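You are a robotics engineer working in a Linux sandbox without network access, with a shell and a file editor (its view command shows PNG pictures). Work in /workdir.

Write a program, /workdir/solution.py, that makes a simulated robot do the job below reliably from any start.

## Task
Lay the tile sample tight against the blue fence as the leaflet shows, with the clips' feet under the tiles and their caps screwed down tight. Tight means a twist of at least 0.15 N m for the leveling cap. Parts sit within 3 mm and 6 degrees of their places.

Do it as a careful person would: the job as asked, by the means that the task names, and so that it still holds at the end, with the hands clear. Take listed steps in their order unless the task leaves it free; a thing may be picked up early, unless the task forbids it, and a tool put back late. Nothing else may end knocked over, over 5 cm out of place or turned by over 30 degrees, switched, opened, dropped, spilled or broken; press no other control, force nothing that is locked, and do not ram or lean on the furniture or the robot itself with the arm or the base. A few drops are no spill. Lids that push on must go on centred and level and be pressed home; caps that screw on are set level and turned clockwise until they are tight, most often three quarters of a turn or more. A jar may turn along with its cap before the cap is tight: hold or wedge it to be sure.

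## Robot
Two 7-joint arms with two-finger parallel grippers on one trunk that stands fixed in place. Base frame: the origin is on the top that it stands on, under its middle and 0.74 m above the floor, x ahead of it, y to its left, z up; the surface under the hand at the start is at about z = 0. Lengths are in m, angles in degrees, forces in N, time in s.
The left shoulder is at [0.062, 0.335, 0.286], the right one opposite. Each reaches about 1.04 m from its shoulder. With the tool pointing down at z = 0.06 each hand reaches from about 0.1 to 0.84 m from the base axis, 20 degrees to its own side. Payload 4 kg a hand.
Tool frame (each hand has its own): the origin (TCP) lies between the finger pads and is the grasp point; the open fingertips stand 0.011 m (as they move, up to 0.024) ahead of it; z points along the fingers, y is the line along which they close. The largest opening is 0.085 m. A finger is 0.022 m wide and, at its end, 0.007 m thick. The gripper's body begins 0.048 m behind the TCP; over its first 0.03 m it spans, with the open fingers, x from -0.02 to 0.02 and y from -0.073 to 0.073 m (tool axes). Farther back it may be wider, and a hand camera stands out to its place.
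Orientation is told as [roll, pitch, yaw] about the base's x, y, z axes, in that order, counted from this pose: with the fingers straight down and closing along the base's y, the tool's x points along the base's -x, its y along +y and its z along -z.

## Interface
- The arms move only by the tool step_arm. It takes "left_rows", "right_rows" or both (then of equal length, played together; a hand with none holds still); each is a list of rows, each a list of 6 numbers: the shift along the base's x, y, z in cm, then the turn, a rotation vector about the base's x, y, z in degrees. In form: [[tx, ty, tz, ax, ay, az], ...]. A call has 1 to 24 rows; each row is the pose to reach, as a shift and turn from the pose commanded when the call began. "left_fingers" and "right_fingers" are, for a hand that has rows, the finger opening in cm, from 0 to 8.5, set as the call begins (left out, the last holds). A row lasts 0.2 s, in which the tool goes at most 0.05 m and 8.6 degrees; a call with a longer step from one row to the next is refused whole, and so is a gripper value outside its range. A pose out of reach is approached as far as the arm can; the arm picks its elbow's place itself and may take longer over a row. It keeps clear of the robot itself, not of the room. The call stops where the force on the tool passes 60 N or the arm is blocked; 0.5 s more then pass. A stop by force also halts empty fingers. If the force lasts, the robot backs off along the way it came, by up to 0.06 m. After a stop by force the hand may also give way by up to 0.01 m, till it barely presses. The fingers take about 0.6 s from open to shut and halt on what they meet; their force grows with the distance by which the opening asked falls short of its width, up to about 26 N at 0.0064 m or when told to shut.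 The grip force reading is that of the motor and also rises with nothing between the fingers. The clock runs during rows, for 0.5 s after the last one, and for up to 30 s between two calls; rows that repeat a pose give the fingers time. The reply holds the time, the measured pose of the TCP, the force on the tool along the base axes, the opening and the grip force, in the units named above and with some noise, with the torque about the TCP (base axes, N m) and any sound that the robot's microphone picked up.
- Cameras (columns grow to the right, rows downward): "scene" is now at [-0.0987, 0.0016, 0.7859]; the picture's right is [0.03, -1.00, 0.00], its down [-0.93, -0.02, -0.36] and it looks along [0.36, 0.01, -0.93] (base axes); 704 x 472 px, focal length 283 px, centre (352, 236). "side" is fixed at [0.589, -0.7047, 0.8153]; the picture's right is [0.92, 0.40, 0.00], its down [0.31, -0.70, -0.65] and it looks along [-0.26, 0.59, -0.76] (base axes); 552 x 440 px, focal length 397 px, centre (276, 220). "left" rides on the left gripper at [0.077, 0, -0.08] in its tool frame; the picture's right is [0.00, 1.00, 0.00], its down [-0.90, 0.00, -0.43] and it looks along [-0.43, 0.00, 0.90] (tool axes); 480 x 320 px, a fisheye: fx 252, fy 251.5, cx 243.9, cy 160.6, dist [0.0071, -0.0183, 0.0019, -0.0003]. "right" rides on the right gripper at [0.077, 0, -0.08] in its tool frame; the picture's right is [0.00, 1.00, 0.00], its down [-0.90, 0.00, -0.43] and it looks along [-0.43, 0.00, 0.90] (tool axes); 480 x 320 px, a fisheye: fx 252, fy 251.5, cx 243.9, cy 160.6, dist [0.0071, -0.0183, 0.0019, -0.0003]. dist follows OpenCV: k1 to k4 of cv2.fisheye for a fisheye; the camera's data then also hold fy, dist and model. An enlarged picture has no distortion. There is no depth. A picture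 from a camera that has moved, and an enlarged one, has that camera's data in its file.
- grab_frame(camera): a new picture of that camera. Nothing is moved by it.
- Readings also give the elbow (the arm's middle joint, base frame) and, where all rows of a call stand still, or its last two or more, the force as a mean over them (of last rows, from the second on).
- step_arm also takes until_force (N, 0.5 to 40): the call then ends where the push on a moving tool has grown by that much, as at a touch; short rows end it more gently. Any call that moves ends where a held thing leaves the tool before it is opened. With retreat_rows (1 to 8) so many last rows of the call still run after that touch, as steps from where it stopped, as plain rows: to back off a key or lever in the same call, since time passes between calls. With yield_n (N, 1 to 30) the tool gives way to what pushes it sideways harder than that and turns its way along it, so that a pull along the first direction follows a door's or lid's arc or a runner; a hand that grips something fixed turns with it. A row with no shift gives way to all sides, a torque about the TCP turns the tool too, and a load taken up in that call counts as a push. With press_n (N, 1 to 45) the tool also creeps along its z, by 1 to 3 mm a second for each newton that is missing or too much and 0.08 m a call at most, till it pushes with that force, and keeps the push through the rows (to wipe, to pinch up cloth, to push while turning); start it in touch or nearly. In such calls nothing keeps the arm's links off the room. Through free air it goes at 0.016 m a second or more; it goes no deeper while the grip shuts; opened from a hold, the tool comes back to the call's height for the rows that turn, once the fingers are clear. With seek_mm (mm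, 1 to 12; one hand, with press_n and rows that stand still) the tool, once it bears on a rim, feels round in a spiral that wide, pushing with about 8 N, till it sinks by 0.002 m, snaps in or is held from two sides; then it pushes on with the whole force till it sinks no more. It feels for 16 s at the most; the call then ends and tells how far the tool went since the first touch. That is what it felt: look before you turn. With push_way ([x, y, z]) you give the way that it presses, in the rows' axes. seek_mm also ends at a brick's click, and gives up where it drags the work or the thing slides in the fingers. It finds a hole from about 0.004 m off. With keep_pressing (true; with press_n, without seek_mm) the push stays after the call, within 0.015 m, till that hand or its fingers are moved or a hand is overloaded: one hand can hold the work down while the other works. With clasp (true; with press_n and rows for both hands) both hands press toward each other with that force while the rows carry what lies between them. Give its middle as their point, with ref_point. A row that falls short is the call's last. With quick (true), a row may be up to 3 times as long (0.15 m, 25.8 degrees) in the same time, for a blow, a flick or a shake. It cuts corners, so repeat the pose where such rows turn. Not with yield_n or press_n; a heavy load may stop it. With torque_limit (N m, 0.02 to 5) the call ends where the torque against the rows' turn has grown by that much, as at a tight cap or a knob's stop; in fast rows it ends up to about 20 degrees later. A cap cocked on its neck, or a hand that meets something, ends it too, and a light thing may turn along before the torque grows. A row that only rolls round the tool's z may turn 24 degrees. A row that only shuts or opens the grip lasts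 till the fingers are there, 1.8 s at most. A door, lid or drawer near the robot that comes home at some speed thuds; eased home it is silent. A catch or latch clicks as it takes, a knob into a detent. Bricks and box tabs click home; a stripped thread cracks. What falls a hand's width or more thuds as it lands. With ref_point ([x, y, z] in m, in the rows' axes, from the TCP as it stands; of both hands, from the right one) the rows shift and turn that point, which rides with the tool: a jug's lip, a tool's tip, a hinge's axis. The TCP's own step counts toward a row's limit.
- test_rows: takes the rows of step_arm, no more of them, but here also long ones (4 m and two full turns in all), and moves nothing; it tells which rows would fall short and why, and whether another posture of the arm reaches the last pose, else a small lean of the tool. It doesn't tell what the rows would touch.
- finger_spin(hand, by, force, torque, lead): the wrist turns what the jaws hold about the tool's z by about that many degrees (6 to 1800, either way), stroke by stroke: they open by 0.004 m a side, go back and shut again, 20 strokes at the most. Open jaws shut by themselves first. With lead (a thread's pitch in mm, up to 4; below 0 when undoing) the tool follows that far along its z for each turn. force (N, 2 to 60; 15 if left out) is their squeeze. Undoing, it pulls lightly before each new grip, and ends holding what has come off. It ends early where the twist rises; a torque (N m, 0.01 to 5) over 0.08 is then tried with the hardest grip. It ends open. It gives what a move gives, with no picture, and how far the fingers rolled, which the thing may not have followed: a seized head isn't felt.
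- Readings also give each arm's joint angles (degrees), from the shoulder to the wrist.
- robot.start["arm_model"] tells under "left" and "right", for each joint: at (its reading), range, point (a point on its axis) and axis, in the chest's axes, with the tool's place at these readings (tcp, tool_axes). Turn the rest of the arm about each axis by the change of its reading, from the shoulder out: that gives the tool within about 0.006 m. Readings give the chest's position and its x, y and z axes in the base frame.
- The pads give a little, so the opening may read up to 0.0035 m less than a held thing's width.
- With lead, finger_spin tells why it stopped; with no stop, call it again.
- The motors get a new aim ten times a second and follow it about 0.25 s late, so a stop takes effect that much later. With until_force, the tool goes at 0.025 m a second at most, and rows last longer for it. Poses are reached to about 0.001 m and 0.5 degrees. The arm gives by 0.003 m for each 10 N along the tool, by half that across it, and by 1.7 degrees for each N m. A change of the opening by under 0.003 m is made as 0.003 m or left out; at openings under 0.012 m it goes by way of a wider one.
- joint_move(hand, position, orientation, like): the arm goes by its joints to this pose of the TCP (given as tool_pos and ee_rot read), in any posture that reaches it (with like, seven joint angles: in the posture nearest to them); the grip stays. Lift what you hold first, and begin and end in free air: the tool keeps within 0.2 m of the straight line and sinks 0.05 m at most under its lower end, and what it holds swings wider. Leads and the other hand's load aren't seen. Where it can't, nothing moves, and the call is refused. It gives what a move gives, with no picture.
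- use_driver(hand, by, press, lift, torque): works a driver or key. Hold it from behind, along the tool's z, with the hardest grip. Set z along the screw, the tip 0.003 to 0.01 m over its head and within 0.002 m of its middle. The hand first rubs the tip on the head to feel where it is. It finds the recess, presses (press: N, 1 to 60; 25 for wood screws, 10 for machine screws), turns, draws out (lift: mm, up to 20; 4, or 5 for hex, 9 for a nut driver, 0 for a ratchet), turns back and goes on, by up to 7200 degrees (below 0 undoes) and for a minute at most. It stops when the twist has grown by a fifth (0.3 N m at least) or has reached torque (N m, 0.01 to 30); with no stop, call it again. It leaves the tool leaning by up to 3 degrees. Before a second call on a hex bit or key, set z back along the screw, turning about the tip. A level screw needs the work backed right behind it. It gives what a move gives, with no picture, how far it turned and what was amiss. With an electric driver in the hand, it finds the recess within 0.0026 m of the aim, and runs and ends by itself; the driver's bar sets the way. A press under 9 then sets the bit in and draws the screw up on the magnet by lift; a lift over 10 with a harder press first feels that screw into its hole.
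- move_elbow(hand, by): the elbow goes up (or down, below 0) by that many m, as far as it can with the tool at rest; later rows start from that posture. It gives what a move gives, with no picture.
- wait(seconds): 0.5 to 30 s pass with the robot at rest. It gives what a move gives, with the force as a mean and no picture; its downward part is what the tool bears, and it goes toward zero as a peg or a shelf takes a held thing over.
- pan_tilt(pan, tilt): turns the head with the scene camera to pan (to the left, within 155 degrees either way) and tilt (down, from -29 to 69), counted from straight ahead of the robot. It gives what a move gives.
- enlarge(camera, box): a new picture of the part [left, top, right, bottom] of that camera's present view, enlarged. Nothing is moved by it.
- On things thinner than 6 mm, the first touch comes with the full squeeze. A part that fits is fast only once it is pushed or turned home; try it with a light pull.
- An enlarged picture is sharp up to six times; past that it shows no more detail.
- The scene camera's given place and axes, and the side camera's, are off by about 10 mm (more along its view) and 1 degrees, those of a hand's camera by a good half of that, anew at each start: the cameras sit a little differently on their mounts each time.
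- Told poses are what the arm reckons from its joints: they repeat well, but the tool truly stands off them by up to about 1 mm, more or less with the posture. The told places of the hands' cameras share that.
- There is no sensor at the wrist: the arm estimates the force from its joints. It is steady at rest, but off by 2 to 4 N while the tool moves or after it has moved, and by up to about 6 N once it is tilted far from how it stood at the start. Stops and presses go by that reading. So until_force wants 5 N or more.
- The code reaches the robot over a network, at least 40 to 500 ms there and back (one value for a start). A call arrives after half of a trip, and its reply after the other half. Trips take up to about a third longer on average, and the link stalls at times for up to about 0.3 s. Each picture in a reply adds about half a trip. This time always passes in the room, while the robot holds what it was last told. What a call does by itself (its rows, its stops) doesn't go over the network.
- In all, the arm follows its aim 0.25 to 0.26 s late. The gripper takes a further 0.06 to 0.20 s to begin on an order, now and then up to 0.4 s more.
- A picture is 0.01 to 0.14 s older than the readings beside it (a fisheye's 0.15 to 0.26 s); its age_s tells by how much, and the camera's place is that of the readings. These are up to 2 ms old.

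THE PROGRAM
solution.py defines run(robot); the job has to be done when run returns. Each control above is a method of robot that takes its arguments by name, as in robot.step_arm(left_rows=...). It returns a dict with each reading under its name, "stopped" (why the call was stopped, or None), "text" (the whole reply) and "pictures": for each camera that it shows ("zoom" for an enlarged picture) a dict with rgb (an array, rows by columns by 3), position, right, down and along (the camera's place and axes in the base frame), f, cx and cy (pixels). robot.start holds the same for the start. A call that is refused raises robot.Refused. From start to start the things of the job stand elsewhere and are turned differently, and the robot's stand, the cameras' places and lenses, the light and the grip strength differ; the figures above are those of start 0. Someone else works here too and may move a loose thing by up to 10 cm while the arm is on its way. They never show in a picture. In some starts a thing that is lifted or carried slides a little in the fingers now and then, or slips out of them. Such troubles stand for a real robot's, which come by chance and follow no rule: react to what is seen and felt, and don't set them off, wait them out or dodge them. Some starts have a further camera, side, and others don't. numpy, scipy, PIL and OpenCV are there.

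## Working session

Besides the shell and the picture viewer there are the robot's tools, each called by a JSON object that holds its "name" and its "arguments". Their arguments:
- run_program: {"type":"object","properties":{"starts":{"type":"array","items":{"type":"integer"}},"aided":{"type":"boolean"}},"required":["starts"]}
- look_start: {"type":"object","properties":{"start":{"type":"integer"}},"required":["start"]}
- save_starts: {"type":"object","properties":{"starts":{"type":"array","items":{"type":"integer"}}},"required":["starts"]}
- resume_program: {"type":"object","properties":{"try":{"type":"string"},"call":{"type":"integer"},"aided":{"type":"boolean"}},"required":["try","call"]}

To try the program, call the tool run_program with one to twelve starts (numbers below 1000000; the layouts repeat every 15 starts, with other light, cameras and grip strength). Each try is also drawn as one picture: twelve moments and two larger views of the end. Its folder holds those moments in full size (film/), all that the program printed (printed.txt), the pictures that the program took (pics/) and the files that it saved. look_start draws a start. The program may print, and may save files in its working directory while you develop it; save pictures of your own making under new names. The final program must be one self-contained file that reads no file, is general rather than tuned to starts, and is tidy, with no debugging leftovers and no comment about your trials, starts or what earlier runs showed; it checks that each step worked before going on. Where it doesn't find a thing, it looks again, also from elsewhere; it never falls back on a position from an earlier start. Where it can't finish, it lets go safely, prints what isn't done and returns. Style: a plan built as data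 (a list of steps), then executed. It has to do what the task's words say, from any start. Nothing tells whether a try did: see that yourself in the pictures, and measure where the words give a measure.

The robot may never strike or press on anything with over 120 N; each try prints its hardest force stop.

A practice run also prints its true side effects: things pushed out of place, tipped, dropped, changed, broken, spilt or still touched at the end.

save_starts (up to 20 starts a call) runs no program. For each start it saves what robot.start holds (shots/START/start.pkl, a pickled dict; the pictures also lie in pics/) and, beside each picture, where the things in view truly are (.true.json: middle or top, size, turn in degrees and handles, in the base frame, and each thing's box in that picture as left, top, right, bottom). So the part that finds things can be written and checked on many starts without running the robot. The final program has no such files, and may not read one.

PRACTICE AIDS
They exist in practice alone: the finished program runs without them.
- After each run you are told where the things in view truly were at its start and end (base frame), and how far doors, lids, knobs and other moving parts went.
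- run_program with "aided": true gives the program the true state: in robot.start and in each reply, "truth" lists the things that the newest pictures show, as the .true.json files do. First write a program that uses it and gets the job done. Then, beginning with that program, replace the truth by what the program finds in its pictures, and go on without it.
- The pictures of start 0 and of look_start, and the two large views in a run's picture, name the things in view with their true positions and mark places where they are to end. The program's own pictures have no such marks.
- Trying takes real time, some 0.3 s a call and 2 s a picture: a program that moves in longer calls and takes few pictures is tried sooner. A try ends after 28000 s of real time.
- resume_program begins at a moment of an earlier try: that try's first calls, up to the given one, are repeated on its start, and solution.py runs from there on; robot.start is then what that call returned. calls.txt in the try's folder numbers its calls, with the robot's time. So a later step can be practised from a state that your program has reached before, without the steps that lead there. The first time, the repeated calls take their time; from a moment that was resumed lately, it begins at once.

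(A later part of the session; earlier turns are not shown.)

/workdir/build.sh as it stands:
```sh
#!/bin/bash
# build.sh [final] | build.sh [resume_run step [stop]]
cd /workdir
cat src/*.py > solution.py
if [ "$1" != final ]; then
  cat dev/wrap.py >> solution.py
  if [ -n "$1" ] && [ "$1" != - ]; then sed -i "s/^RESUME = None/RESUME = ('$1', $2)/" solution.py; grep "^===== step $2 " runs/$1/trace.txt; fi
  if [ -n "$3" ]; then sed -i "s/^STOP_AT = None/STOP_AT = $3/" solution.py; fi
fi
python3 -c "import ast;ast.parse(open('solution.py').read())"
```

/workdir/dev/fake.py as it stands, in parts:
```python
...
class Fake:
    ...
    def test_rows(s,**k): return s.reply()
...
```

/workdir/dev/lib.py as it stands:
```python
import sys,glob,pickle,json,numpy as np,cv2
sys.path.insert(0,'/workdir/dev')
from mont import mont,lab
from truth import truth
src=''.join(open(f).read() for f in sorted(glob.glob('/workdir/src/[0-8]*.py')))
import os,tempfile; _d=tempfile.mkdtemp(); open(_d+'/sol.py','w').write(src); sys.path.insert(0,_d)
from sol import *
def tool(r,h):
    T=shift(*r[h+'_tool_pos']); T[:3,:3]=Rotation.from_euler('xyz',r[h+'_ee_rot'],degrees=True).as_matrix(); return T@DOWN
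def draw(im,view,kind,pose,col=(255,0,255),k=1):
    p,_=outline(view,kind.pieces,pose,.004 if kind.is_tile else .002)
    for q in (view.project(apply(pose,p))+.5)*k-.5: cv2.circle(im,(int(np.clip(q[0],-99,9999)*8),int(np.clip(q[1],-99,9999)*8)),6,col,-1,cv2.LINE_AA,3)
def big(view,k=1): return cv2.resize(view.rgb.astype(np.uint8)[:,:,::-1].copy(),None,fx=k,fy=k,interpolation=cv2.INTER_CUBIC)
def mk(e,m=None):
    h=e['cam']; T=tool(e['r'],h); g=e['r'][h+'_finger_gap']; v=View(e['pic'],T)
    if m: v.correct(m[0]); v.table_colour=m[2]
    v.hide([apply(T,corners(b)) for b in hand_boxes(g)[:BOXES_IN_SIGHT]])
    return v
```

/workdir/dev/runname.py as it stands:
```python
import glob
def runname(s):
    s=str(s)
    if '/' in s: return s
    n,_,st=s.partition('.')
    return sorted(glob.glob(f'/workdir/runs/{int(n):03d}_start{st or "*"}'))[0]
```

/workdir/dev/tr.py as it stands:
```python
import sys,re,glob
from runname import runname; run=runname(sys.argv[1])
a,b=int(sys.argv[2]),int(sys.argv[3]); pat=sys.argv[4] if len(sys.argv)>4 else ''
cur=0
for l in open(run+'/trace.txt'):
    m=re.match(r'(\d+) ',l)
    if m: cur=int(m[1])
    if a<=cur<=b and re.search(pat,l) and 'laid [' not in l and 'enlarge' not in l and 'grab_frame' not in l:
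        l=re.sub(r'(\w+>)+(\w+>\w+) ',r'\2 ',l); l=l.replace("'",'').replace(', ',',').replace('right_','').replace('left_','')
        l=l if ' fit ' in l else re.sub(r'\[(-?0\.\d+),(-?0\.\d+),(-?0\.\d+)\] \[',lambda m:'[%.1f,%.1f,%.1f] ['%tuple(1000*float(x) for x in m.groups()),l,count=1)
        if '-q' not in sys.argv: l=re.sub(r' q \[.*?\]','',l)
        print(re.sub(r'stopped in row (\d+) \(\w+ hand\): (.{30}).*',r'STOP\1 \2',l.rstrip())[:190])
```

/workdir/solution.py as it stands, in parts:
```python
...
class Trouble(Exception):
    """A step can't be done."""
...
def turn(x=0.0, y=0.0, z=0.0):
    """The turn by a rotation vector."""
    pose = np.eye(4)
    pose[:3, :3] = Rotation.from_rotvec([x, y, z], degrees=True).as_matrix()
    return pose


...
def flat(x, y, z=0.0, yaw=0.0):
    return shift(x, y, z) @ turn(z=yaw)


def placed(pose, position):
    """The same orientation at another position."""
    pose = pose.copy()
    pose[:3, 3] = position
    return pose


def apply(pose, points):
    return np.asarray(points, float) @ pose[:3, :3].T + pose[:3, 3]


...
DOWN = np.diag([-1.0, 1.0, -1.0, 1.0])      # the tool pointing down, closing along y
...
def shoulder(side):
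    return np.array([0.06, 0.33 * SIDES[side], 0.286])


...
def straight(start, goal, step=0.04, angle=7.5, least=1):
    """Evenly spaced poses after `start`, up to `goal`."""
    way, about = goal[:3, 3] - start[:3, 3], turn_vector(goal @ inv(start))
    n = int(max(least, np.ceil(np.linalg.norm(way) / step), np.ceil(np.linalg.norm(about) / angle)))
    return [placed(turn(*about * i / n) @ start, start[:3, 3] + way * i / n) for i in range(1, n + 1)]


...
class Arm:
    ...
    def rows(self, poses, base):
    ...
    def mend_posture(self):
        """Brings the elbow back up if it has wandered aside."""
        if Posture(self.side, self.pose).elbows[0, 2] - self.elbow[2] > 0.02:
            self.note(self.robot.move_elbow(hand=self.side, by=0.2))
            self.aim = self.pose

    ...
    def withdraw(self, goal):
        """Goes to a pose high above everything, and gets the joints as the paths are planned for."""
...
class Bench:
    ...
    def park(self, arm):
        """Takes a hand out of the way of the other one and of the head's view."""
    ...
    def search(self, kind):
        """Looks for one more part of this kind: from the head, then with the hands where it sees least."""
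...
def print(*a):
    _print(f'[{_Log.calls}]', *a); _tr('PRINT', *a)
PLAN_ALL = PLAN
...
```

View /workdir/v/a.png

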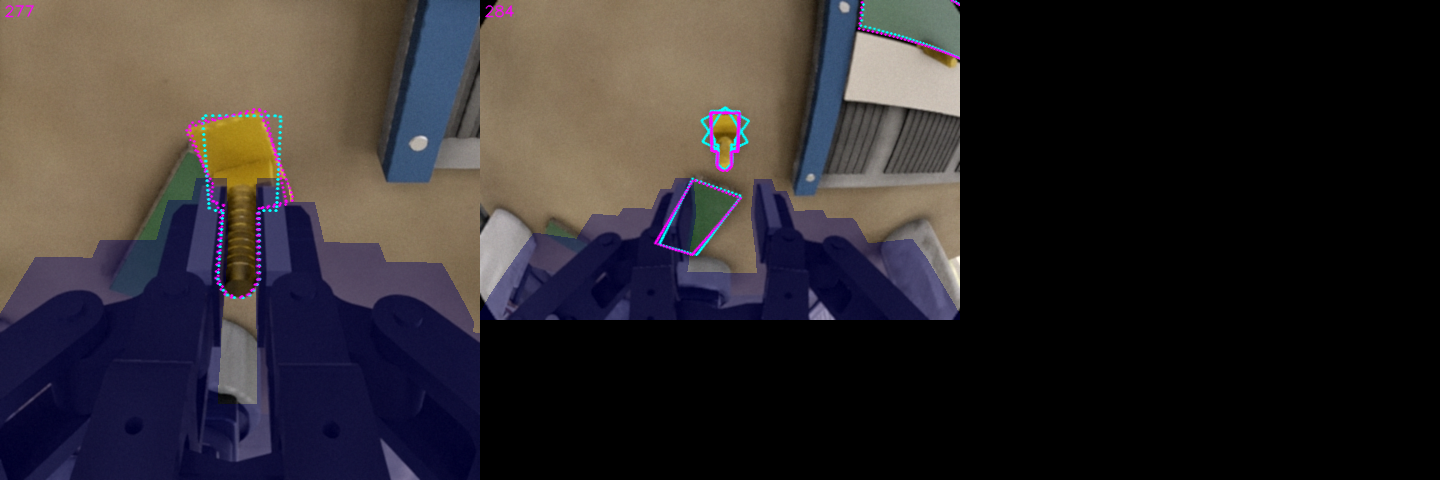

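```bash
cd /workdir && grep -B3 -A6 "agree 0.23" runs/026_start1/trace.txt | cut -c1-220; grep -B3 -A8 "cap agree 0.68" runs/026_start4/trace.txt | cut -c1-220; grep -h "=====" runs/026_start[24]/trace.txt | cut -c1-80
```

```text
73 129s L lay_tile>carry>travel>follow 24  [0.3666, 0.2441, 0.0947] [-0.3, -0.1, 110.5] F [0.2, -0.2, -1.7] Tz -0.11 g 0.0496 q [0, 24, -20, 127, 16, 31, 38]  
74 130s L lay_tile>carry>travel>follow 4  [0.3466, 0.2089, 0.0941] [-0.2, -0.2, 90.3] F [0.4, -0.8, -0.8] Tz -0.37 g 0.0496 q [4, 24, -25, 128, 20, 31, 46]  
75 grab_frame lay_tile>carry>close_view>picture {'camera': 'left'}
    fit green tile agree 0.23 sight 0.58 moved [0.4, -0.4, -0.3] [0.1, 0.0, 0.0] err [0.1, -0.3, 4.4] yaw 0.3 tilt 0.2/0
    fit green tile agree 1.00 sight 0.61 moved [0.2, 0.3, -5.7] [0.6, 0.0, 0.0] err [-0.2, 0.5, -1.0] yaw 0.3 tilt 0.6/0
76 132s L lay_tile>set_down>settle>glide>follow 4  [0.3464, 0.2085, 0.0577] [-0.1, 0.2, 90.0] F [0.9, 0.6, 0.7] Tz -0.25 g 0.0496 q [7, 29, -20, 130, 25, 24, 42]  
77 134s L lay_tile>set_down>lower>bear 4 {'until_force': 6.0} [0.3466, 0.2086, 0.043] [0.0, 0.1, 89.9] F [-0.7, -0.7, 2.5] Tz -0.31 g 0.0496 q [9, 32, -18, 131, 26, 21, 40]  
78 135s L lay_tile>release>fingers 1 {'left_fingers': 5.66} [0.3466, 0.2088, 0.0429] [0.0, 0.6, 90.0] F [0.4, 0.1, 1.8] Tz -0.31 g 0.0568 q [8, 32, -18, 131, 26, 20, 41]  
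79 136s L lay_tile>rise>glide>follow 4  [0.347, 0.208, 0.0913] [-0.1, 0.6, 90.0] F [-0.1, 0.3, 0.6] Tz -0.29 g 0.0571 q [2, 25, -26, 128, 20, 30, 47]  
81 141s L lay_tile>seat>push>shove>travel>follow 18 {'left_fingers': 7.0} [0.3037, 0.209, 0.0463] [0.2, -0.2, -179.8] F [0.2, -0.4, 0.8] Tz -0.18 g 0.07 q [26, 27, 0, 138, -1, 15, -25]  
440 722s L put_on_cap>start_cap>fetch>take>rise>glide>follow 5  [0.1804, -0.2691, 0.108] [-0.1, -12.1, -160.7] F [-1.5, 0.5, -2.3] Tz -0.04 g 0.0269 q [73, 51, 0, 66, -14, 64, -85]  
442 724s L put_on_cap>start_cap>carry>travel>follow 9  [0.2786, -0.1378, 0.1081] [-0.2, -12.2, -105.0] F [-0.3, 1.1, -1.5] Tz 0.03 g 0.0269 q [68, 36, 13, 99, -26, 41, -114]  
443 enlarge put_on_cap>start_cap>carry>close_view>picture {'camera': 'left', 'box': [127, 105, 337, 315]}
    fit cap agree 0.68 sight 0.55 moved [0.4, -0.1, -0.0] [-0.0, 0.0, 0.0] err [1.1, 0.1, -0.1] yaw -86.9 tilt 0.1/0
    fit cap agree 0.66 sight 0.56 moved [0.2, -0.9, -1.1] [-1.5, 0.4, 0.0] err [0.9, -0.6, -1.2] yaw -86.9 tilt 1.4/0
    fit clip agree 0.98 sight 1.00 moved [0.2, -0.1, 0.0] [0.0, 0.0, 0.0] err [0.7, -0.2, 0.0] yaw 0.3 tilt 0.0/0
444 725s L put_on_cap>start_cap>glide>follow 2  [0.2853, -0.1105, 0.1086] [-0.2, -12.3, -105.1] F [-0.6, 0.5, -0.8] Tz 0.14 g 0.0269 q [66, 33, 13, 103, -26, 39, -110]  
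445 726s L put_on_cap>start_cap>set_down>settle>glide>follow 2  [0.2849, -0.1097, 0.0976] [-0.2, -12.2, -104.6] F [0.6, 0.6, -0.4] Tz 0.05 g 0.0269 q [65, 34, 12, 104, -27, 37, -110]  
446 728s L put_on_cap>start_cap>set_down>lower>bear 7 {'until_force': 6.0} [0.2853, -0.1102, 0.0712] [-0.2, -12.3, -104.6] F [-2.1, -0.8, 1.8] Tz 0.24 g 0.0269 q [64, 37, 10, 105, -29, 33, -108]  
447 734s L put_on_cap>start_cap>screw 24  [0.2833, -0.1158, 0.0696] [-0.1, -12.5, 65.3] F [-0.3, 3.4, 5.2] Tz 0.07 g 0.0269 q [55, 49, -25, 84, 30, 64, 24]  
448 735s L put_on_cap>start_cap>screw 5  [0.2817, -0.1143, 0.0694] [-0.3, -12.5, 25.3] F [-1.8, 3.1, 4.1] Tz 0.15 g 0.0269 q [52, 47, -32, 94, 44, 56, 50]  
449 737s L put_on_cap>start_cap>fingers 1 {'left_fingers': 3.73} [0.2816, -0.1141, 0.0693] [-0.4, -12.4, 25.3] F [-1.9, 1.8, -1.2] Tz 0.06 g 0.0381 q [52, 47, -32, 94, 44, 56, 50]  
===== step 0 look over the table call 0 t 0 real 0
===== step 1 lay a green tile against the fence call 65 t 124 real 108
===== step 2 lay a green tile against the fence call 97 t 186 real 163
===== step 3 slide a clip under the first row call 127 t 236 real 200
===== step 4 slide a clip under the first row call 147 t 265 real 227
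===== step 5 lay the cream tile call 167 t 298 real 258
===== step 6 slide a clip under the cream tile call 198 t 354 real 312
===== step 7 slide a clip under the cream tile call 218 t 386 real 344
===== step 8 lay a green tile in the last row call 243 t 432 real 386
===== step 9 lay a green tile in the last row call 282 t 515 real 463
===== step 10 put on a cap and run it down call 322 t 588 real 537
===== step 11 put on a cap and run it down call 363 t 677 real 644
===== step 12 put on a cap and run it down call 405 t 768 real 758
===== step 13 put on a cap and run it down call 447 t 859 real 859
===== step 0 look over the table call 0 t 0 real 0
===== step 1 lay a green tile against the fence call 58 t 88 real 86
===== step 2 lay a green tile against the fence call 89 t 140 real 132
===== step 3 slide a clip under the first row call 121 t 188 real 171
===== step 4 slide a clip under the first row call 144 t 223 real 205
===== step 5 lay the cream tile call 167 t 250 real 235
===== step 6 slide a clip under the cream tile call 200 t 301 real 281
===== step 7 slide a clip under the cream tile call 220 t 327 real 307
===== step 8 lay a green tile in the last row call 244 t 365 real 342
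===== step 9 lay a green tile in the last row call 274 t 408 real 378
===== step 10 put on a cap and run it down call 307 t 461 real 427
===== step 11 put on a cap and run it down call 346 t 541 real 515
===== step 12 put on a cap and run it down call 387 t 618 real 609
===== step 13 put on a cap and run it down call 429 t 700 real 699
===== step 14 screw a cap tight call 473 t 788 real 807
===== step 15 screw a cap tight call 576 t 964 real 1107
===== step 16 screw a cap tight call 636 t 1055 real 1304
===== step 17 screw a cap tight call 700 t 1155 real 1524
===== step 18 check the sample and clear the hands call 770 t 1257 real 1729
```

```bash
cd /workdir && cat dev/fake.py; python3 dev/tr.py 26.2 75 130 | cut -c1-150 | head -70
```

```text
from lib import *
import sol,time,traceback
KN={'short green floor tile':GREEN,'long cream floor tile':CREAM,'leveling clip':CLIP,'leveling cap':CAP}
BOARDS=pickle.load(open('dev/boards.pkl','rb'))
class Fake:
    class Refused(Exception): pass
    def __init__(s,n):
        s.start=pickle.load(open(f'shots/{n}/start.pkl','rb')); s.T={h:tool(s.start,h) for h in SIDES}; s.g={h:.085 for h in SIDES}; s.t=0; s.calls=0; s.width=0; s.jm=0
    def reply(s):
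        r={'stopped':None,'text':'every row is in reach'}
        for h in SIDES:
            P=Posture(h,s.T[h]); r[h+'_tool_pos']=s.T[h][:3,3].tolist(); r[h+'_ee_rot']=Rotation.from_matrix((s.T[h]@DOWN)[:3,:3]).as_euler('xyz',degrees=True)
            r[h+'_finger_gap']=s.g[h]; r[h+'_torque']=[0,0,0]; r[h+'_joint angles']=P.joints[0]; r[h+'_elbow']=P.elbows[0]
        s.calls+=1; s.t+=.3
        return r
    def step_arm(s,**k):
        for h in SIDES:
            if h+'_rows' in k:
                rows=np.array(k[h+'_rows']); assert len(rows)<=24
                Ts=[s.T[h]]+[placed(turn(*r[3:])@s.T[h],s.T[h][:3,3]+r[:3]/100) for r in rows]
                for a,b in zip(Ts,Ts[1:]):
                    w=turn_vector(inv(a)@b); dd=np.linalg.norm((a-b)[:3,3])
                    assert dd<=.05 and (np.linalg.norm(w)<=8.6 or (np.linalg.norm(w[:2])<.5 and abs(w[2])<=24 and dd<.002)),(dd,w)
                if not Posture(h,Ts[1:]).possible.all(): print('   impossible row',[f.name for f in traceback.extract_stack()][2:-2],h,Posture(h,Ts[1:]).joints[~Posture(h,Ts[1:]).possible][0].round())
                s.T[h]=Ts[-1]; s.t+=.2*len(rows)+.5
                if 'press_n' in k and len(rows)>6: s.T[h]=shift(z=-.0016)@s.T[h]
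                if h+'_fingers' in k: s.g[h]=k[h+'_fingers']/100 or s.width
        r=s.reply()
        if 'torque_limit' in k: r['stopped']='asked'
        return r
    def test_rows(s,**k): return s.reply()
    def move_elbow(s,**k): return s.reply()
    def joint_move(s,hand,position,orientation,like):
        s.T[hand]=tool({hand+'_tool_pos':position,hand+'_ee_rot':orientation},hand); s.jm+=1; s.t+=14; return s.reply()
class V:
    def __init__(s,arm): s.carrier=arm.pose
    def hide(s,*a,**k): pass
Arm.picture=lambda a,*x:V(a)
sol.fit=lambda views,kind,pose,*a,**k:Fit(pose,1,1)
sol.print=lambda *a:None
class J(Job):
    def survey(s):
        for a in s.arms: s.park(a)
        s.board,s.table,s.leaflet=BOARDS[s.n]
        for a in s.arms:
            for spot,h,roll in CALIBRATION_VIEWS: s.view_point(apply(s.board,spot),h,[a],roll=roll)
            a.board=s.board
        s.loose=[Part(KN[t['name']],flat(*t['centre'][:2],0,t['yaw']+90)) for t in truth(s.n) if t['name'] in KN]
    def look(s,arm,p,wide=False): return list(s.loose)
    def search(s,k): raise Trouble('no grasp '+k.name)
    def shove(s,arm,pose,gap,way,d):
        if lean(pose)>1 or d>.045 and pose[2,3]<.03: s.notes.append(f'[{arm.side[0]}push{lean(pose):.0f},{d:.3f}]')
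        super().shove(arm,pose,gap,way,d)
    def take(s,g):
        s.robot.width=g.part.kind.width
        s.notes.append(f"{g.arm.side[0].upper()}{g.part.kind.name[:2]}{g.grip.tilt or ''}{'' if g.direct else '*'}"); super().take(g)
_routes=sol.routes
def routes2(ob,start,goal,gap,load):
    k=0
    for p in _routes(ob,start,goal,gap,load): k+=1; yield p
    if not k:
        print('  no route',ob.side,polar(ob.side,start).round(2),polar(ob.side,goal).round(2),Posture(ob.side,[start,goal]).joints.round().tolist(),ob.room([start],gap,load,-1),ob.room([goal],gap,load,-1))
        for t in (0,1,-1):
            a=sweep(ob.side,start,goal,t,0,CRUISE,extremes(gap,load)); P=Posture(ob.side,a)
            print(t,P.is_smooth(),P.joints[:,6].round().astype(int)[::2],[round(ob.room([p],gap,load,-1)*1000) for p in a][::2])
sol.routes=routes2
for n in eval(sys.argv[1]):
    r=Fake(n); j=J(r); j.n=n; j.notes=[]; t0=time.time()
    try:
        for st in PLAN:
            f=getattr(J,st.action.__name__); f(j,*[st.place]*(st.place is not None))
    except Exception as e:
        print('FAIL',st.text,repr(e)); 
        if not isinstance(e,(Trouble,Setback)): traceback.print_exc()
    print(n,len(j.loose),' '.join(j.notes),'| sim',round(r.t),'calls',r.calls,'jm',r.jm,'cpu',round(time.time()-t0),flush=True)
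75 148s L travel>follow 24  [486.2,281.1,95.3] [-0.2,0.1,120.5] F [2.2,0.9,-1.1] Tz -0.09 g 0.0496
76 152s L travel>follow 12  [463.1,184.7,94.5] [-0.5,-0.2,45.0] F [2.0,1.8,-0.7] Tz 0.0 g 0.0496
    fit green tile agree 1.00 sight 0.77 moved [-0.1,0.2,-0.2] [-0.1,0.1,-0.0] err [0.7,0.4,-0.6] yaw 0.1 tilt 0.2/0
    fit green tile agree 1.00 sight 0.77 moved [0.2,0.5,-1.2] [0.2,-0.2,0.0] err [1.0,0.6,-1.6] yaw 0.1 tilt 0.4/0
78 154s L glide>follow 4  [462.8,184.5,52.3] [-0.4,-0.2,45.0] F [1.9,2.2,-0.6] Tz -0.06 g 0.0496
79 155s L lower>bear 4 {until_force: 6.0} [463.3,184.7,38.0] [-0.4,-0.1,45.1] F [1.6,2.0,0.1] Tz -0.04 g 0.0496
80 157s L release>fingers 1 {fingers: 5.66} [463.5,184.7,38.0] [-0.4,-0.1,45.0] F [1.7,1.9,1.3] Tz 0.02 g 0.0571
81 159s L glide>follow 4  [462.9,184.9,91.5] [-0.5,-0.1,45.1] F [0.5,1.3,-0.9] Tz -0.09 g 0.0571
82 160s L route>mend_posture 0 {hand: left,by: 0.2} [462.9,185.0,91.3] [-0.4,-0.1,45.1] F [0.9,1.4,-0.6] Tz -0.05 g 0.0571
84 165s L travel>follow 18 {fingers: 7.0} [434.2,214.6,46.4] [0.2,0.2,134.9] F [2.3,0.7,-2.1] Tz -0.05 g 0.07
85 166s L lower>bear 3 {until_force: 6.0} [434.5,214.4,34.9] [0.2,0.2,134.8] F [2.3,0.8,-1.0] Tz 0.06 g 0.07
86 169s L shove>bear 8 {until_force: 22} [450.2,198.8,35.3] [0.3,0.0,135.0] F [-1.1,3.7,0.9] Tz -0.12 g 0.0703
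87 170s L shove>bear 2  [448.0,202.2,35.2] [0.2,0.3,134.8] F [1.6,0.9,-0.4] Tz -0.15 g 0.07
88 172s L glide>follow 4  [448.2,201.7,88.4] [0.2,0.3,134.8] F [-0.1,1.1,-0.4] Tz -0.06 g 0.07
90 176s L travel>follow 17 {fingers: 2.0} [418.4,118.0,54.5] [-0.1,-0.2,45.0] F [0.9,2.0,-1.2] Tz 0.12 g 0.0199
91 178s L lower>bear 4 {until_force: 6.0} [418.5,117.4,41.6] [-0.1,-0.2,44.9] F [0.3,1.8,-0.2] Tz 0.07 g 0.0199
92 180s L shove>bear 5 {until_force: 22} [426.1,125.2,42.5] [-0.1,0.1,44.9] F [-3.3,-1.9,0.1] Tz -0.06 g 0.0199
93 181s L shove>bear 2  [424.2,123.1,42.1] [-0.1,-0.2,45.0] F [0.4,1.7,-0.4] Tz -0.05 g 0.0199
94 183s L glide>follow 4  [423.8,122.5,96.7] [-0.1,-0.2,45.0] F [0.0,0.7,-0.4] Tz -0.12 g 0.0199
96 186s L travel>follow 14 {fingers: 7.0} [464.2,191.1,100.1] [0.2,-0.1,134.8] F [1.4,3.2,0.9] Tz -0.18 g 0.0703
    fit green tile agree 0.87 sight 1.00 moved [0.6,-0.7,0.0] [0.0,0.0,-0.1] err [0.6,-0.8,0.5] yaw -0.1 tilt 0.0/0
===== step 2 lay a green tile against the fence call 97 t 186 real 163
99 191s L travel>follow 14 {fingers: 6.8} [574.7,403.9,100.7] [0.1,-0.1,-139.5] F [1.3,0.8,1.1] Tz 0.01 g 0.0675
101 194s L take>follow 6 {fingers: 6.8} [577.1,400.4,32.4] [-0.1,0.1,-144.0] F [0.6,0.7,-0.8] Tz 0.04 g 0.0675
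    fit green tile agree 1.00 sight 1.00 moved [0.0,-0.4,0.0] [0.0,0.0,-0.1] err [0.1,-0.1,0.0] yaw -0.0 tilt 0.0/0
103 196s L lower>bear 3 {until_force: 6.0} [577.2,399.9,21.9] [-0.1,0.1,-144.0] F [1.0,0.9,-0.6] Tz 0.02 g 0.0675
104 198s L take>fingers 1 {fingers: 0} [577.4,399.8,22.3] [-0.1,0.1,-144.0] F [0.9,0.4,0.8] Tz 0.01 g 0.0496
105 200s L glide>follow 5  [577.2,399.8,93.7] [-0.2,0.1,-144.0] F [2.1,0.2,-0.7] Tz -0.26 g 0.0496
107 203s L travel>follow 11  [375.6,97.2,94.0] [0.0,0.2,-134.8] F [0.1,1.1,-1.6] Tz -0.06 g 0.0496
    fit green tile agree 0.81 sight 0.77 moved [-0.1,0.0,-0.1] [0.1,-0.1,0.0] err [0.4,0.2,-0.0] yaw 0.2 tilt 0.2/0
    fit green tile agree 1.00 sight 0.77 moved [-0.3,-0.5,-1.7] [-0.2,0.2,0.0] err [0.3,-0.4,-1.6] yaw 0.2 tilt 0.3/0
109 205s L glide>follow 4  [375.9,97.8,52.6] [0.0,0.2,-134.8] F [0.3,0.1,-2.1] Tz -0.03 g 0.0496
110 207s L lower>bear 4 {until_force: 6.0} [375.9,97.3,37.6] [0.0,0.2,-134.8] F [1.0,1.4,-0.1] Tz 0.0 g 0.0496
111 209s L release>fingers 1 {fingers: 5.66} [375.8,97.3,37.6] [0.0,0.2,-134.8] F [0.8,1.4,1.2] Tz 0.01 g 0.0571
112 210s L glide>follow 4  [376.5,98.3,91.6] [0.0,0.2,-134.8] F [2.3,1.4,-0.8] Tz -0.21 g 0.0571
114 215s L travel>follow 18 {fingers: 7.0} [345.4,126.5,46.6] [0.1,0.3,134.8] F [2.3,1.4,2.2] Tz 0.13 g 0.07
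115 217s L lower>bear 3 {until_force: 6.0} [345.8,126.2,35.1] [0.1,0.3,134.9] F [2.0,1.4,0.6] Tz 0.12 g 0.07
116 219s L shove>bear 9 {until_force: 22} [361.9,110.3,35.1] [0.1,0.1,135.0] F [-1.6,4.5,1.1] Tz 0.03 g 0.07
117 220s L shove>bear 2  [358.5,113.7,34.7] [0.1,0.3,134.9] F [0.5,1.3,-0.2] Tz 0.01 g 0.07
118 222s L glide>follow 4  [358.7,112.8,87.9] [0.1,0.3,134.8] F [1.4,1.3,0.9] Tz -0.08 g 0.07
120 227s L travel>follow 17 {fingers: 2.0} [330.3,29.5,54.3] [0.0,-0.2,44.9] F [1.6,1.2,0.7] Tz -0.01 g 0.0199
121 228s L lower>bear 3 {until_force: 6.0} [330.3,29.6,42.4] [0.0,-0.2,44.9] F [1.8,1.3,0.9] Tz 0.01 g 0.0199
122 230s L shove>bear 5 {until_force: 22} [338.0,36.9,43.1] [-0.1,0.0,44.9] F [-1.2,-1.4,0.3] Tz 0.02 g 0.0199
123 231s L shove>bear 2  [335.6,34.6,43.1] [-0.1,-0.2,45.0] F [1.7,1.6,-0.1] Tz -0.07 g 0.0199
124 233s L glide>follow 4  [335.3,34.6,96.3] [-0.1,-0.2,44.9] F [0.8,0.9,0.4] Tz -0.08 g 0.0199
126 236s L travel>follow 14 {fingers: 7.0} [376.3,102.5,100.1] [0.0,0.3,135.1] F [0.7,-0.3,-0.2] Tz -0.02 g 0.0703
    fit green tile agree 1.00 sight 1.00 moved [0.8,-0.5,0.0] [0.0,0.0,0.1] err [0.4,-0.0,0.5] yaw 0.1 tilt 0.0/0
===== step 3 slide a clip under the first row call 127 t 236 real 200
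129 240s L travel>follow 10 {fingers: 3.4} [168.5,13.4,106.9] [-0.1,-0.1,73.5] F [0.6,1.2,-0.3] Tz -0.18 g 0.0344
```

```bash
cd /workdir && grep -h "test_rows" runs/026_start[124]/trace.txt runs/02[2345]*/trace.txt runs/019*/trace.txt | cut -c1-260 | head; grep -h -m3 "R.*park>follow" runs/026_start3/trace.txt | cut -c1-250; cat > dev/exp3.py <<'EOF'

import re
def _probe(arm, z, yaw, a, b, tilt=0):
    # straight line from a to b in 1 cm steps, after a lead-in
    start = flat(*a, z, yaw) @ turn(y=tilt) @ DOWN
    n=18; ps=[start]*1+[placed(start,[*(np.array(a)+(np.array(b)-a)*i/n),z]) for i in range(1,n+1)]
    lead=straight(arm.pose,start,9,999,5)[:-1]
    t=arm.robot.test_rows(**arm.rows(lead+ps,arm.pose))['text']
    m=re.search(r'row (\d+)[^(]*\((row \d+: [^;]*)',t)
    return (np.round(ps[max(0,int(m[1])-5)][:2,3],3).tolist(),int(m[1]),m[2][8:]) if m else t[:40]
def _exp(self):
    L,R=self.arms
    for a in self.arms: self.park(a)
    L.withdraw(flat(.42,-.1,.34,-120)@DOWN)
    for bearing,rad,z,roll in ((40,.44,.34,-50),(40,.58,.34,-50),(75,.5,.34,-15),(100,.55,.34,10)):
        x,y,_=shoulder('right')+apply(turn(z=-bearing),[rad,0,0])
        R.withdraw(flat(x,y,z,-roll)@DOWN); R.mend_posture()
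        print('park',bearing,rad,R.joints,R.elbow)
        for zz in (.04,.1,.2):
            for yaw in (-90,180,90):
                print('  ',zz,yaw,_probe(L,zz,yaw,(.34,-.30),(.16,-.32)),_probe(L,zz,yaw,(.20,-.08),(.10,-.23)))
    raise Trouble('end')
PLAN_ALL[0].action=_exp
EOF
./build.sh && cat dev/exp3.py >> solution.py
```

```text
61 111s R survey>overview>park>follow 19  [0.3972, -0.6131, 0.3401] [-0.2, 0.2, 50.1] F [0.6, 1.1, 1.7] Tz 0.05 g 0.0704 q [-2, 24, 59, 81, -20, 86, -70]  
129 230s R set_clip>fetch>approach>search>overview>park>follow 20  [0.3966, -0.6129, 0.3397] [0.0, -0.1, 50.1] F [-0.6, 1.6, 1.5] Tz 0.05 g 0.07 q [-9, 21, 46, 80, -15, 85, -75]  
158 282s R set_clip>fetch>approach>search>overview>park>follow 20  [0.3973, -0.6128, 0.34] [0.0, -0.2, 49.9] F [1.0, 1.0, 0.0] Tz 0.0 g 0.0212 q [-24, 18, 23, 80, -7, 84, -83]  
```

{"name": "run_program", "arguments": {"starts": [3], "aided": true}}

```text
start 3: the program ran to its end; ended at 55 s after 88 calls; force stops 0; side effects: none; picture: runs/027_start3/film.png
truly, at the start (base frame, m): short green floor tile middle [0.13, -0.006, 0.005], turned 152.0 degrees; short green floor tile middle [0.049, 0.174, 0.005], turned -135.0 degrees; short green floor tile middle [0.305, -0.021, 0.005], turned -86.0 degrees; short green floor tile middle [0.198, 0.134, 0.005], turned -84.0 degrees; long cream floor tile middle [0.42, 0.069, 0.005], turned -92.0 degrees; leveling clip middle [0.173, -0.45, 0.023], turned -94.0 degrees; leveling clip middle [0.191, -0.545, 0.023], turned -35.0 degrees; leveling clip middle [0.111, -0.615, 0.023], turned -162.0 degrees; leveling clip middle [0.342, -0.75, 0.023], turned 63.0 degrees; leveling cap middle [0.338, -0.471, 0.014], turned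 -35.0 degrees; leveling cap middle [0.276, -0.492, 0.014], turned -104.0 degrees; leveling cap middle [0.383, -0.566, 0.014], turned 149.0 degrees; leveling cap middle [0.406, -0.709, 0.014], turned 36.0 degrees; tile leaflet middle [0.59, -0.281, 0.133], turned -96.0 degrees
truly, at the end (base frame, m): short green floor tile middle [0.13, -0.006, 0.005], turned 152.0 degrees; short green floor tile middle [0.049, 0.174, 0.005], turned -135.0 degrees; short green floor tile middle [0.305, -0.021, 0.005], turned -86.0 degrees; short green floor tile middle [0.198, 0.134, 0.005], turned -84.0 degrees; long cream floor tile middle [0.42, 0.069, 0.005], turned -92.0 degrees; leveling clip middle [0.173, -0.45, 0.023], turned -94.0 degrees; leveling clip middle [0.191, -0.545, 0.023], turned -35.0 degrees; leveling clip middle [0.111, -0.615, 0.023], turned -162.0 degrees; leveling clip middle [0.342, -0.75, 0.023], turned 63.0 degrees; leveling cap middle [0.338, -0.471, 0.014], turned -35.0 degrees; leveling cap middle [0.276, -0.492, 0.014], turned -104.0 degrees; leveling cap middle [0.383, -0.566, 0.014], turned 149.0 degrees; leveling cap middle [0.406, -0.709, 0.014], turned 36.0 degrees; tile leaflet middle [0.59, -0.281, 0.133], turned -96.0 degrees
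 meet the robot's body") ([0.106, -0.222], 22, "the arm would meet the robot's body")
[62]    0.1 90 ([0.18, -0.318], 21, "the arm would meet the robot's body") ([0.117, -0.205], 20, "the arm would meet the robot's body")
[64]    0.2 -90 ([0.19, -0.317], 20, 'the arm would meet the other arm') ([0.1, -0.23], 23, 'the arm would meet the other arm')
[66]    0.2 180 ([0.17, -0.319], 22, 'the arm would meet the other arm') ([0.106, -0.222], 22, 'the arm would meet the other arm')
[68]    0.2 90 ([0.19, -0.317], 20, 'the arm would meet the other arm') ([0.122, -0.197], 19, 'the arm would meet the other arm')
[70] park 100 0.55 [-90.   34.6  22.3  53.6 -12.5  93.7 -82.1] [ 0.0541 -0.5711  0.631 ]
[72]    0.04 -90 ([0.19, -0.317], 20, "the arm would meet the robot's body") every row is in reach
[74]    0.04 180 ([0.16, -0.32], 23, 'the arm would meet the other arm') ([0.106, -0.222], 22, "the arm would meet the robot's body")
[76]    0.04 90 ([0.18, -0.318], 21, "the arm would meet the robot's body") ([0.117, -0.205], 20, "the arm would meet the robot's body")
[78]    0.1 -90 ([0.19, -0.317], 20, "the arm would meet the robot's body") ([0.1, -0.23], 23, "the arm would meet the robot's body")
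[80]    0.1 180 ([0.16, -0.32], 23, "the arm would meet the robot's body") ([0.106, -0.222], 22, "the arm would meet the robot's body")
[82]    0.1 90 ([0.18, -0.318], 21, "the arm would meet the robot's body") ([0.117, -0.205], 20, "the arm would meet the robot's body")
[84]    0.2 -90 ([0.19, -0.317], 20, 'the arm would meet the other arm') ([0.1, -0.23], 23, 'the arm would meet the other arm')
[86]    0.2 180 ([0.17, -0.319], 22, 'the arm would meet the other arm') ([0.106, -0.222], 22, 'the arm would meet the other arm')
[88]    0.2 90 ([0.19, -0.317], 20, 'the arm would meet the other arm') ([0.117, -0.205], 20, 'the arm would meet the other arm')
[88] Could not look over the table: end.
[88] Not done: look over the table; lay a green tile against the fence; lay a green tile against the fence; slide a clip under the first row; slide a clip under the first row; lay the cream tile; slide a clip under the cream tile; slide a clip under the cream tile; lay a green tile in the last row; lay a green tile in the last row; put on a cap and run it down; put on a cap and run it down; put on a cap and run it down; put on a cap and run it down; screw a cap tight; screw a cap tight; screw a cap tight; screw a cap tight; check the sample and clear the hands.
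calls 88 sim 48.7 real 51
```

```bash
cd /workdir && sed "s/the arm would meet the //g; s/every row is in reach/OK/g" runs/027_start3/printed.txt | head -42 | cut -c1-120; grep "park>follow" runs/026_start3/trace.txt | grep " R " | tail -2 | cut -c1-250
```

```text
[10] park 40 0.44 [-36.   17.5   5.9  79.5  -1.7  83.  -88.5] [ 0.1601 -0.409   0.687 ]
[12]    0.04 -90 ([0.19, -0.317], 20, "robot's body") ([0.1, -0.23], 23, 'other arm')
[14]    0.04 180 ([0.16, -0.32], 23, "robot's body") ([0.106, -0.222], 22, "robot's body")
[16]    0.04 90 ([0.18, -0.318], 21, "robot's body") ([0.117, -0.205], 20, "robot's body")
[18]    0.1 -90 ([0.19, -0.317], 20, "robot's body") ([0.1, -0.23], 23, "robot's body")
[20]    0.1 180 ([0.16, -0.32], 23, "robot's body") ([0.106, -0.222], 22, "robot's body")
[22]    0.1 90 ([0.18, -0.318], 21, "robot's body") ([0.117, -0.205], 20, "robot's body")
[24]    0.2 -90 ([0.18, -0.318], 21, 'other arm') ([0.106, -0.222], 22, 'other arm')
[26]    0.2 180 ([0.18, -0.318], 21, 'other arm') ([0.111, -0.213], 21, 'other arm')
[28]    0.2 90 ([0.18, -0.318], 21, 'other arm') ([0.122, -0.197], 19, 'other arm')
[30] park 40 0.58 [-38.5  39.7   5.   43.   -3.5  97.5 -88. ] [ 0.2668 -0.502   0.6089]
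[32]    0.04 -90 ([0.19, -0.317], 20, "robot's body") ([0.1, -0.23], 23, 'other arm')
[34]    0.04 180 ([0.16, -0.32], 23, "robot's body") ([0.106, -0.222], 22, "robot's body")
[36]    0.04 90 ([0.18, -0.318], 21, "robot's body") ([0.117, -0.205], 20, "robot's body")
[38]    0.1 -90 ([0.19, -0.317], 20, "robot's body") ([0.1, -0.23], 23, "robot's body")
[40]    0.1 180 ([0.16, -0.32], 23, "robot's body") ([0.106, -0.222], 22, "robot's body")
[42]    0.1 90 ([0.18, -0.318], 21, "robot's body") ([0.117, -0.205], 20, "robot's body")
[44]    0.2 -90 ([0.18, -0.318], 21, 'other arm') ([0.106, -0.222], 22, 'other arm')
[46]    0.2 180 ([0.17, -0.319], 22, 'other arm') ([0.111, -0.213], 21, 'other arm')
[48]    0.2 90 ([0.18, -0.318], 21, 'other arm') ([0.122, -0.197], 19, 'other arm')
[50] park 75 0.5 [-66.5  26.5  15.3  66.2  -6.8  88.4 -84.6] [ 0.13   -0.506   0.6611]
[52]    0.04 -90 ([0.19, -0.317], 20, "robot's body") OK
[54]    0.04 180 ([0.16, -0.32], 23, 'other arm') ([0.106, -0.222], 22, "robot's body")
[56]    0.04 90 ([0.18, -0.318], 21, "robot's body") ([0.117, -0.205], 20, "robot's body")
[58]    0.1 -90 ([0.19, -0.317], 20, "robot's body") ([0.1, -0.23], 23, "robot's body")
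[60]    0.1 180 ([0.16, -0.32], 23, "robot's body") ([0.106, -0.222], 22, "robot's body")
[62]    0.1 90 ([0.18, -0.318], 21, "robot's body") ([0.117, -0.205], 20, "robot's body")
[64]    0.2 -90 ([0.19, -0.317], 20, 'other arm') ([0.1, -0.23], 23, 'other arm')
[66]    0.2 180 ([0.17, -0.319], 22, 'other arm') ([0.106, -0.222], 22, 'other arm')
[68]    0.2 90 ([0.19, -0.317], 20, 'other arm') ([0.122, -0.197], 19, 'other arm')
[70] park 100 0.55 [-90.   34.6  22.3  53.6 -12.5  93.7 -82.1] [ 0.0541 -0.5711  0.631 ]
[72]    0.04 -90 ([0.19, -0.317], 20, "robot's body") OK
[74]    0.04 180 ([0.16, -0.32], 23, 'other arm') ([0.106, -0.222], 22, "robot's body")
[76]    0.04 90 ([0.18, -0.318], 21, "robot's body") ([0.117, -0.205], 20, "robot's body")
[78]    0.1 -90 ([0.19, -0.317], 20, "robot's body") ([0.1, -0.23], 23, "robot's body")
[80]    0.1 180 ([0.16, -0.32], 23, "robot's body") ([0.106, -0.222], 22, "robot's body")
[82]    0.1 90 ([0.18, -0.318], 21, "robot's body") ([0.117, -0.205], 20, "robot's body")
[84]    0.2 -90 ([0.19, -0.317], 20, 'other arm') ([0.1, -0.23], 23, 'other arm')
[86]    0.2 180 ([0.17, -0.319], 22, 'other arm') ([0.106, -0.222], 22, 'other arm')
[88]    0.2 90 ([0.19, -0.317], 20, 'other arm') ([0.117, -0.205], 20, 'other arm')
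[88] Could not look over the table: end.
[88] Not done: look over the table; lay a green tile against the fence; lay a green tile against the fence; slide a clip
379 653s R lay_tile>fetch>approach>travel>park>follow 24  [0.4566, -0.2621, 0.2232] [0.2, 0.2, -165.9] F [-1.2, 1.4, 1.0] Tz -0.06 g 0.068 q [39, 20, 39, 103, -14, 62, 19]  
380 659s R lay_tile>fetch>approach>travel>park>follow 22  [0.397, -0.6133, 0.3402] [0.2, 0.0, 50.0] F [-1.0, 1.7, 0.7] Tz -0.04 g 0.068 q [5, 31, 76, 80, -30, 92, -61]  
```

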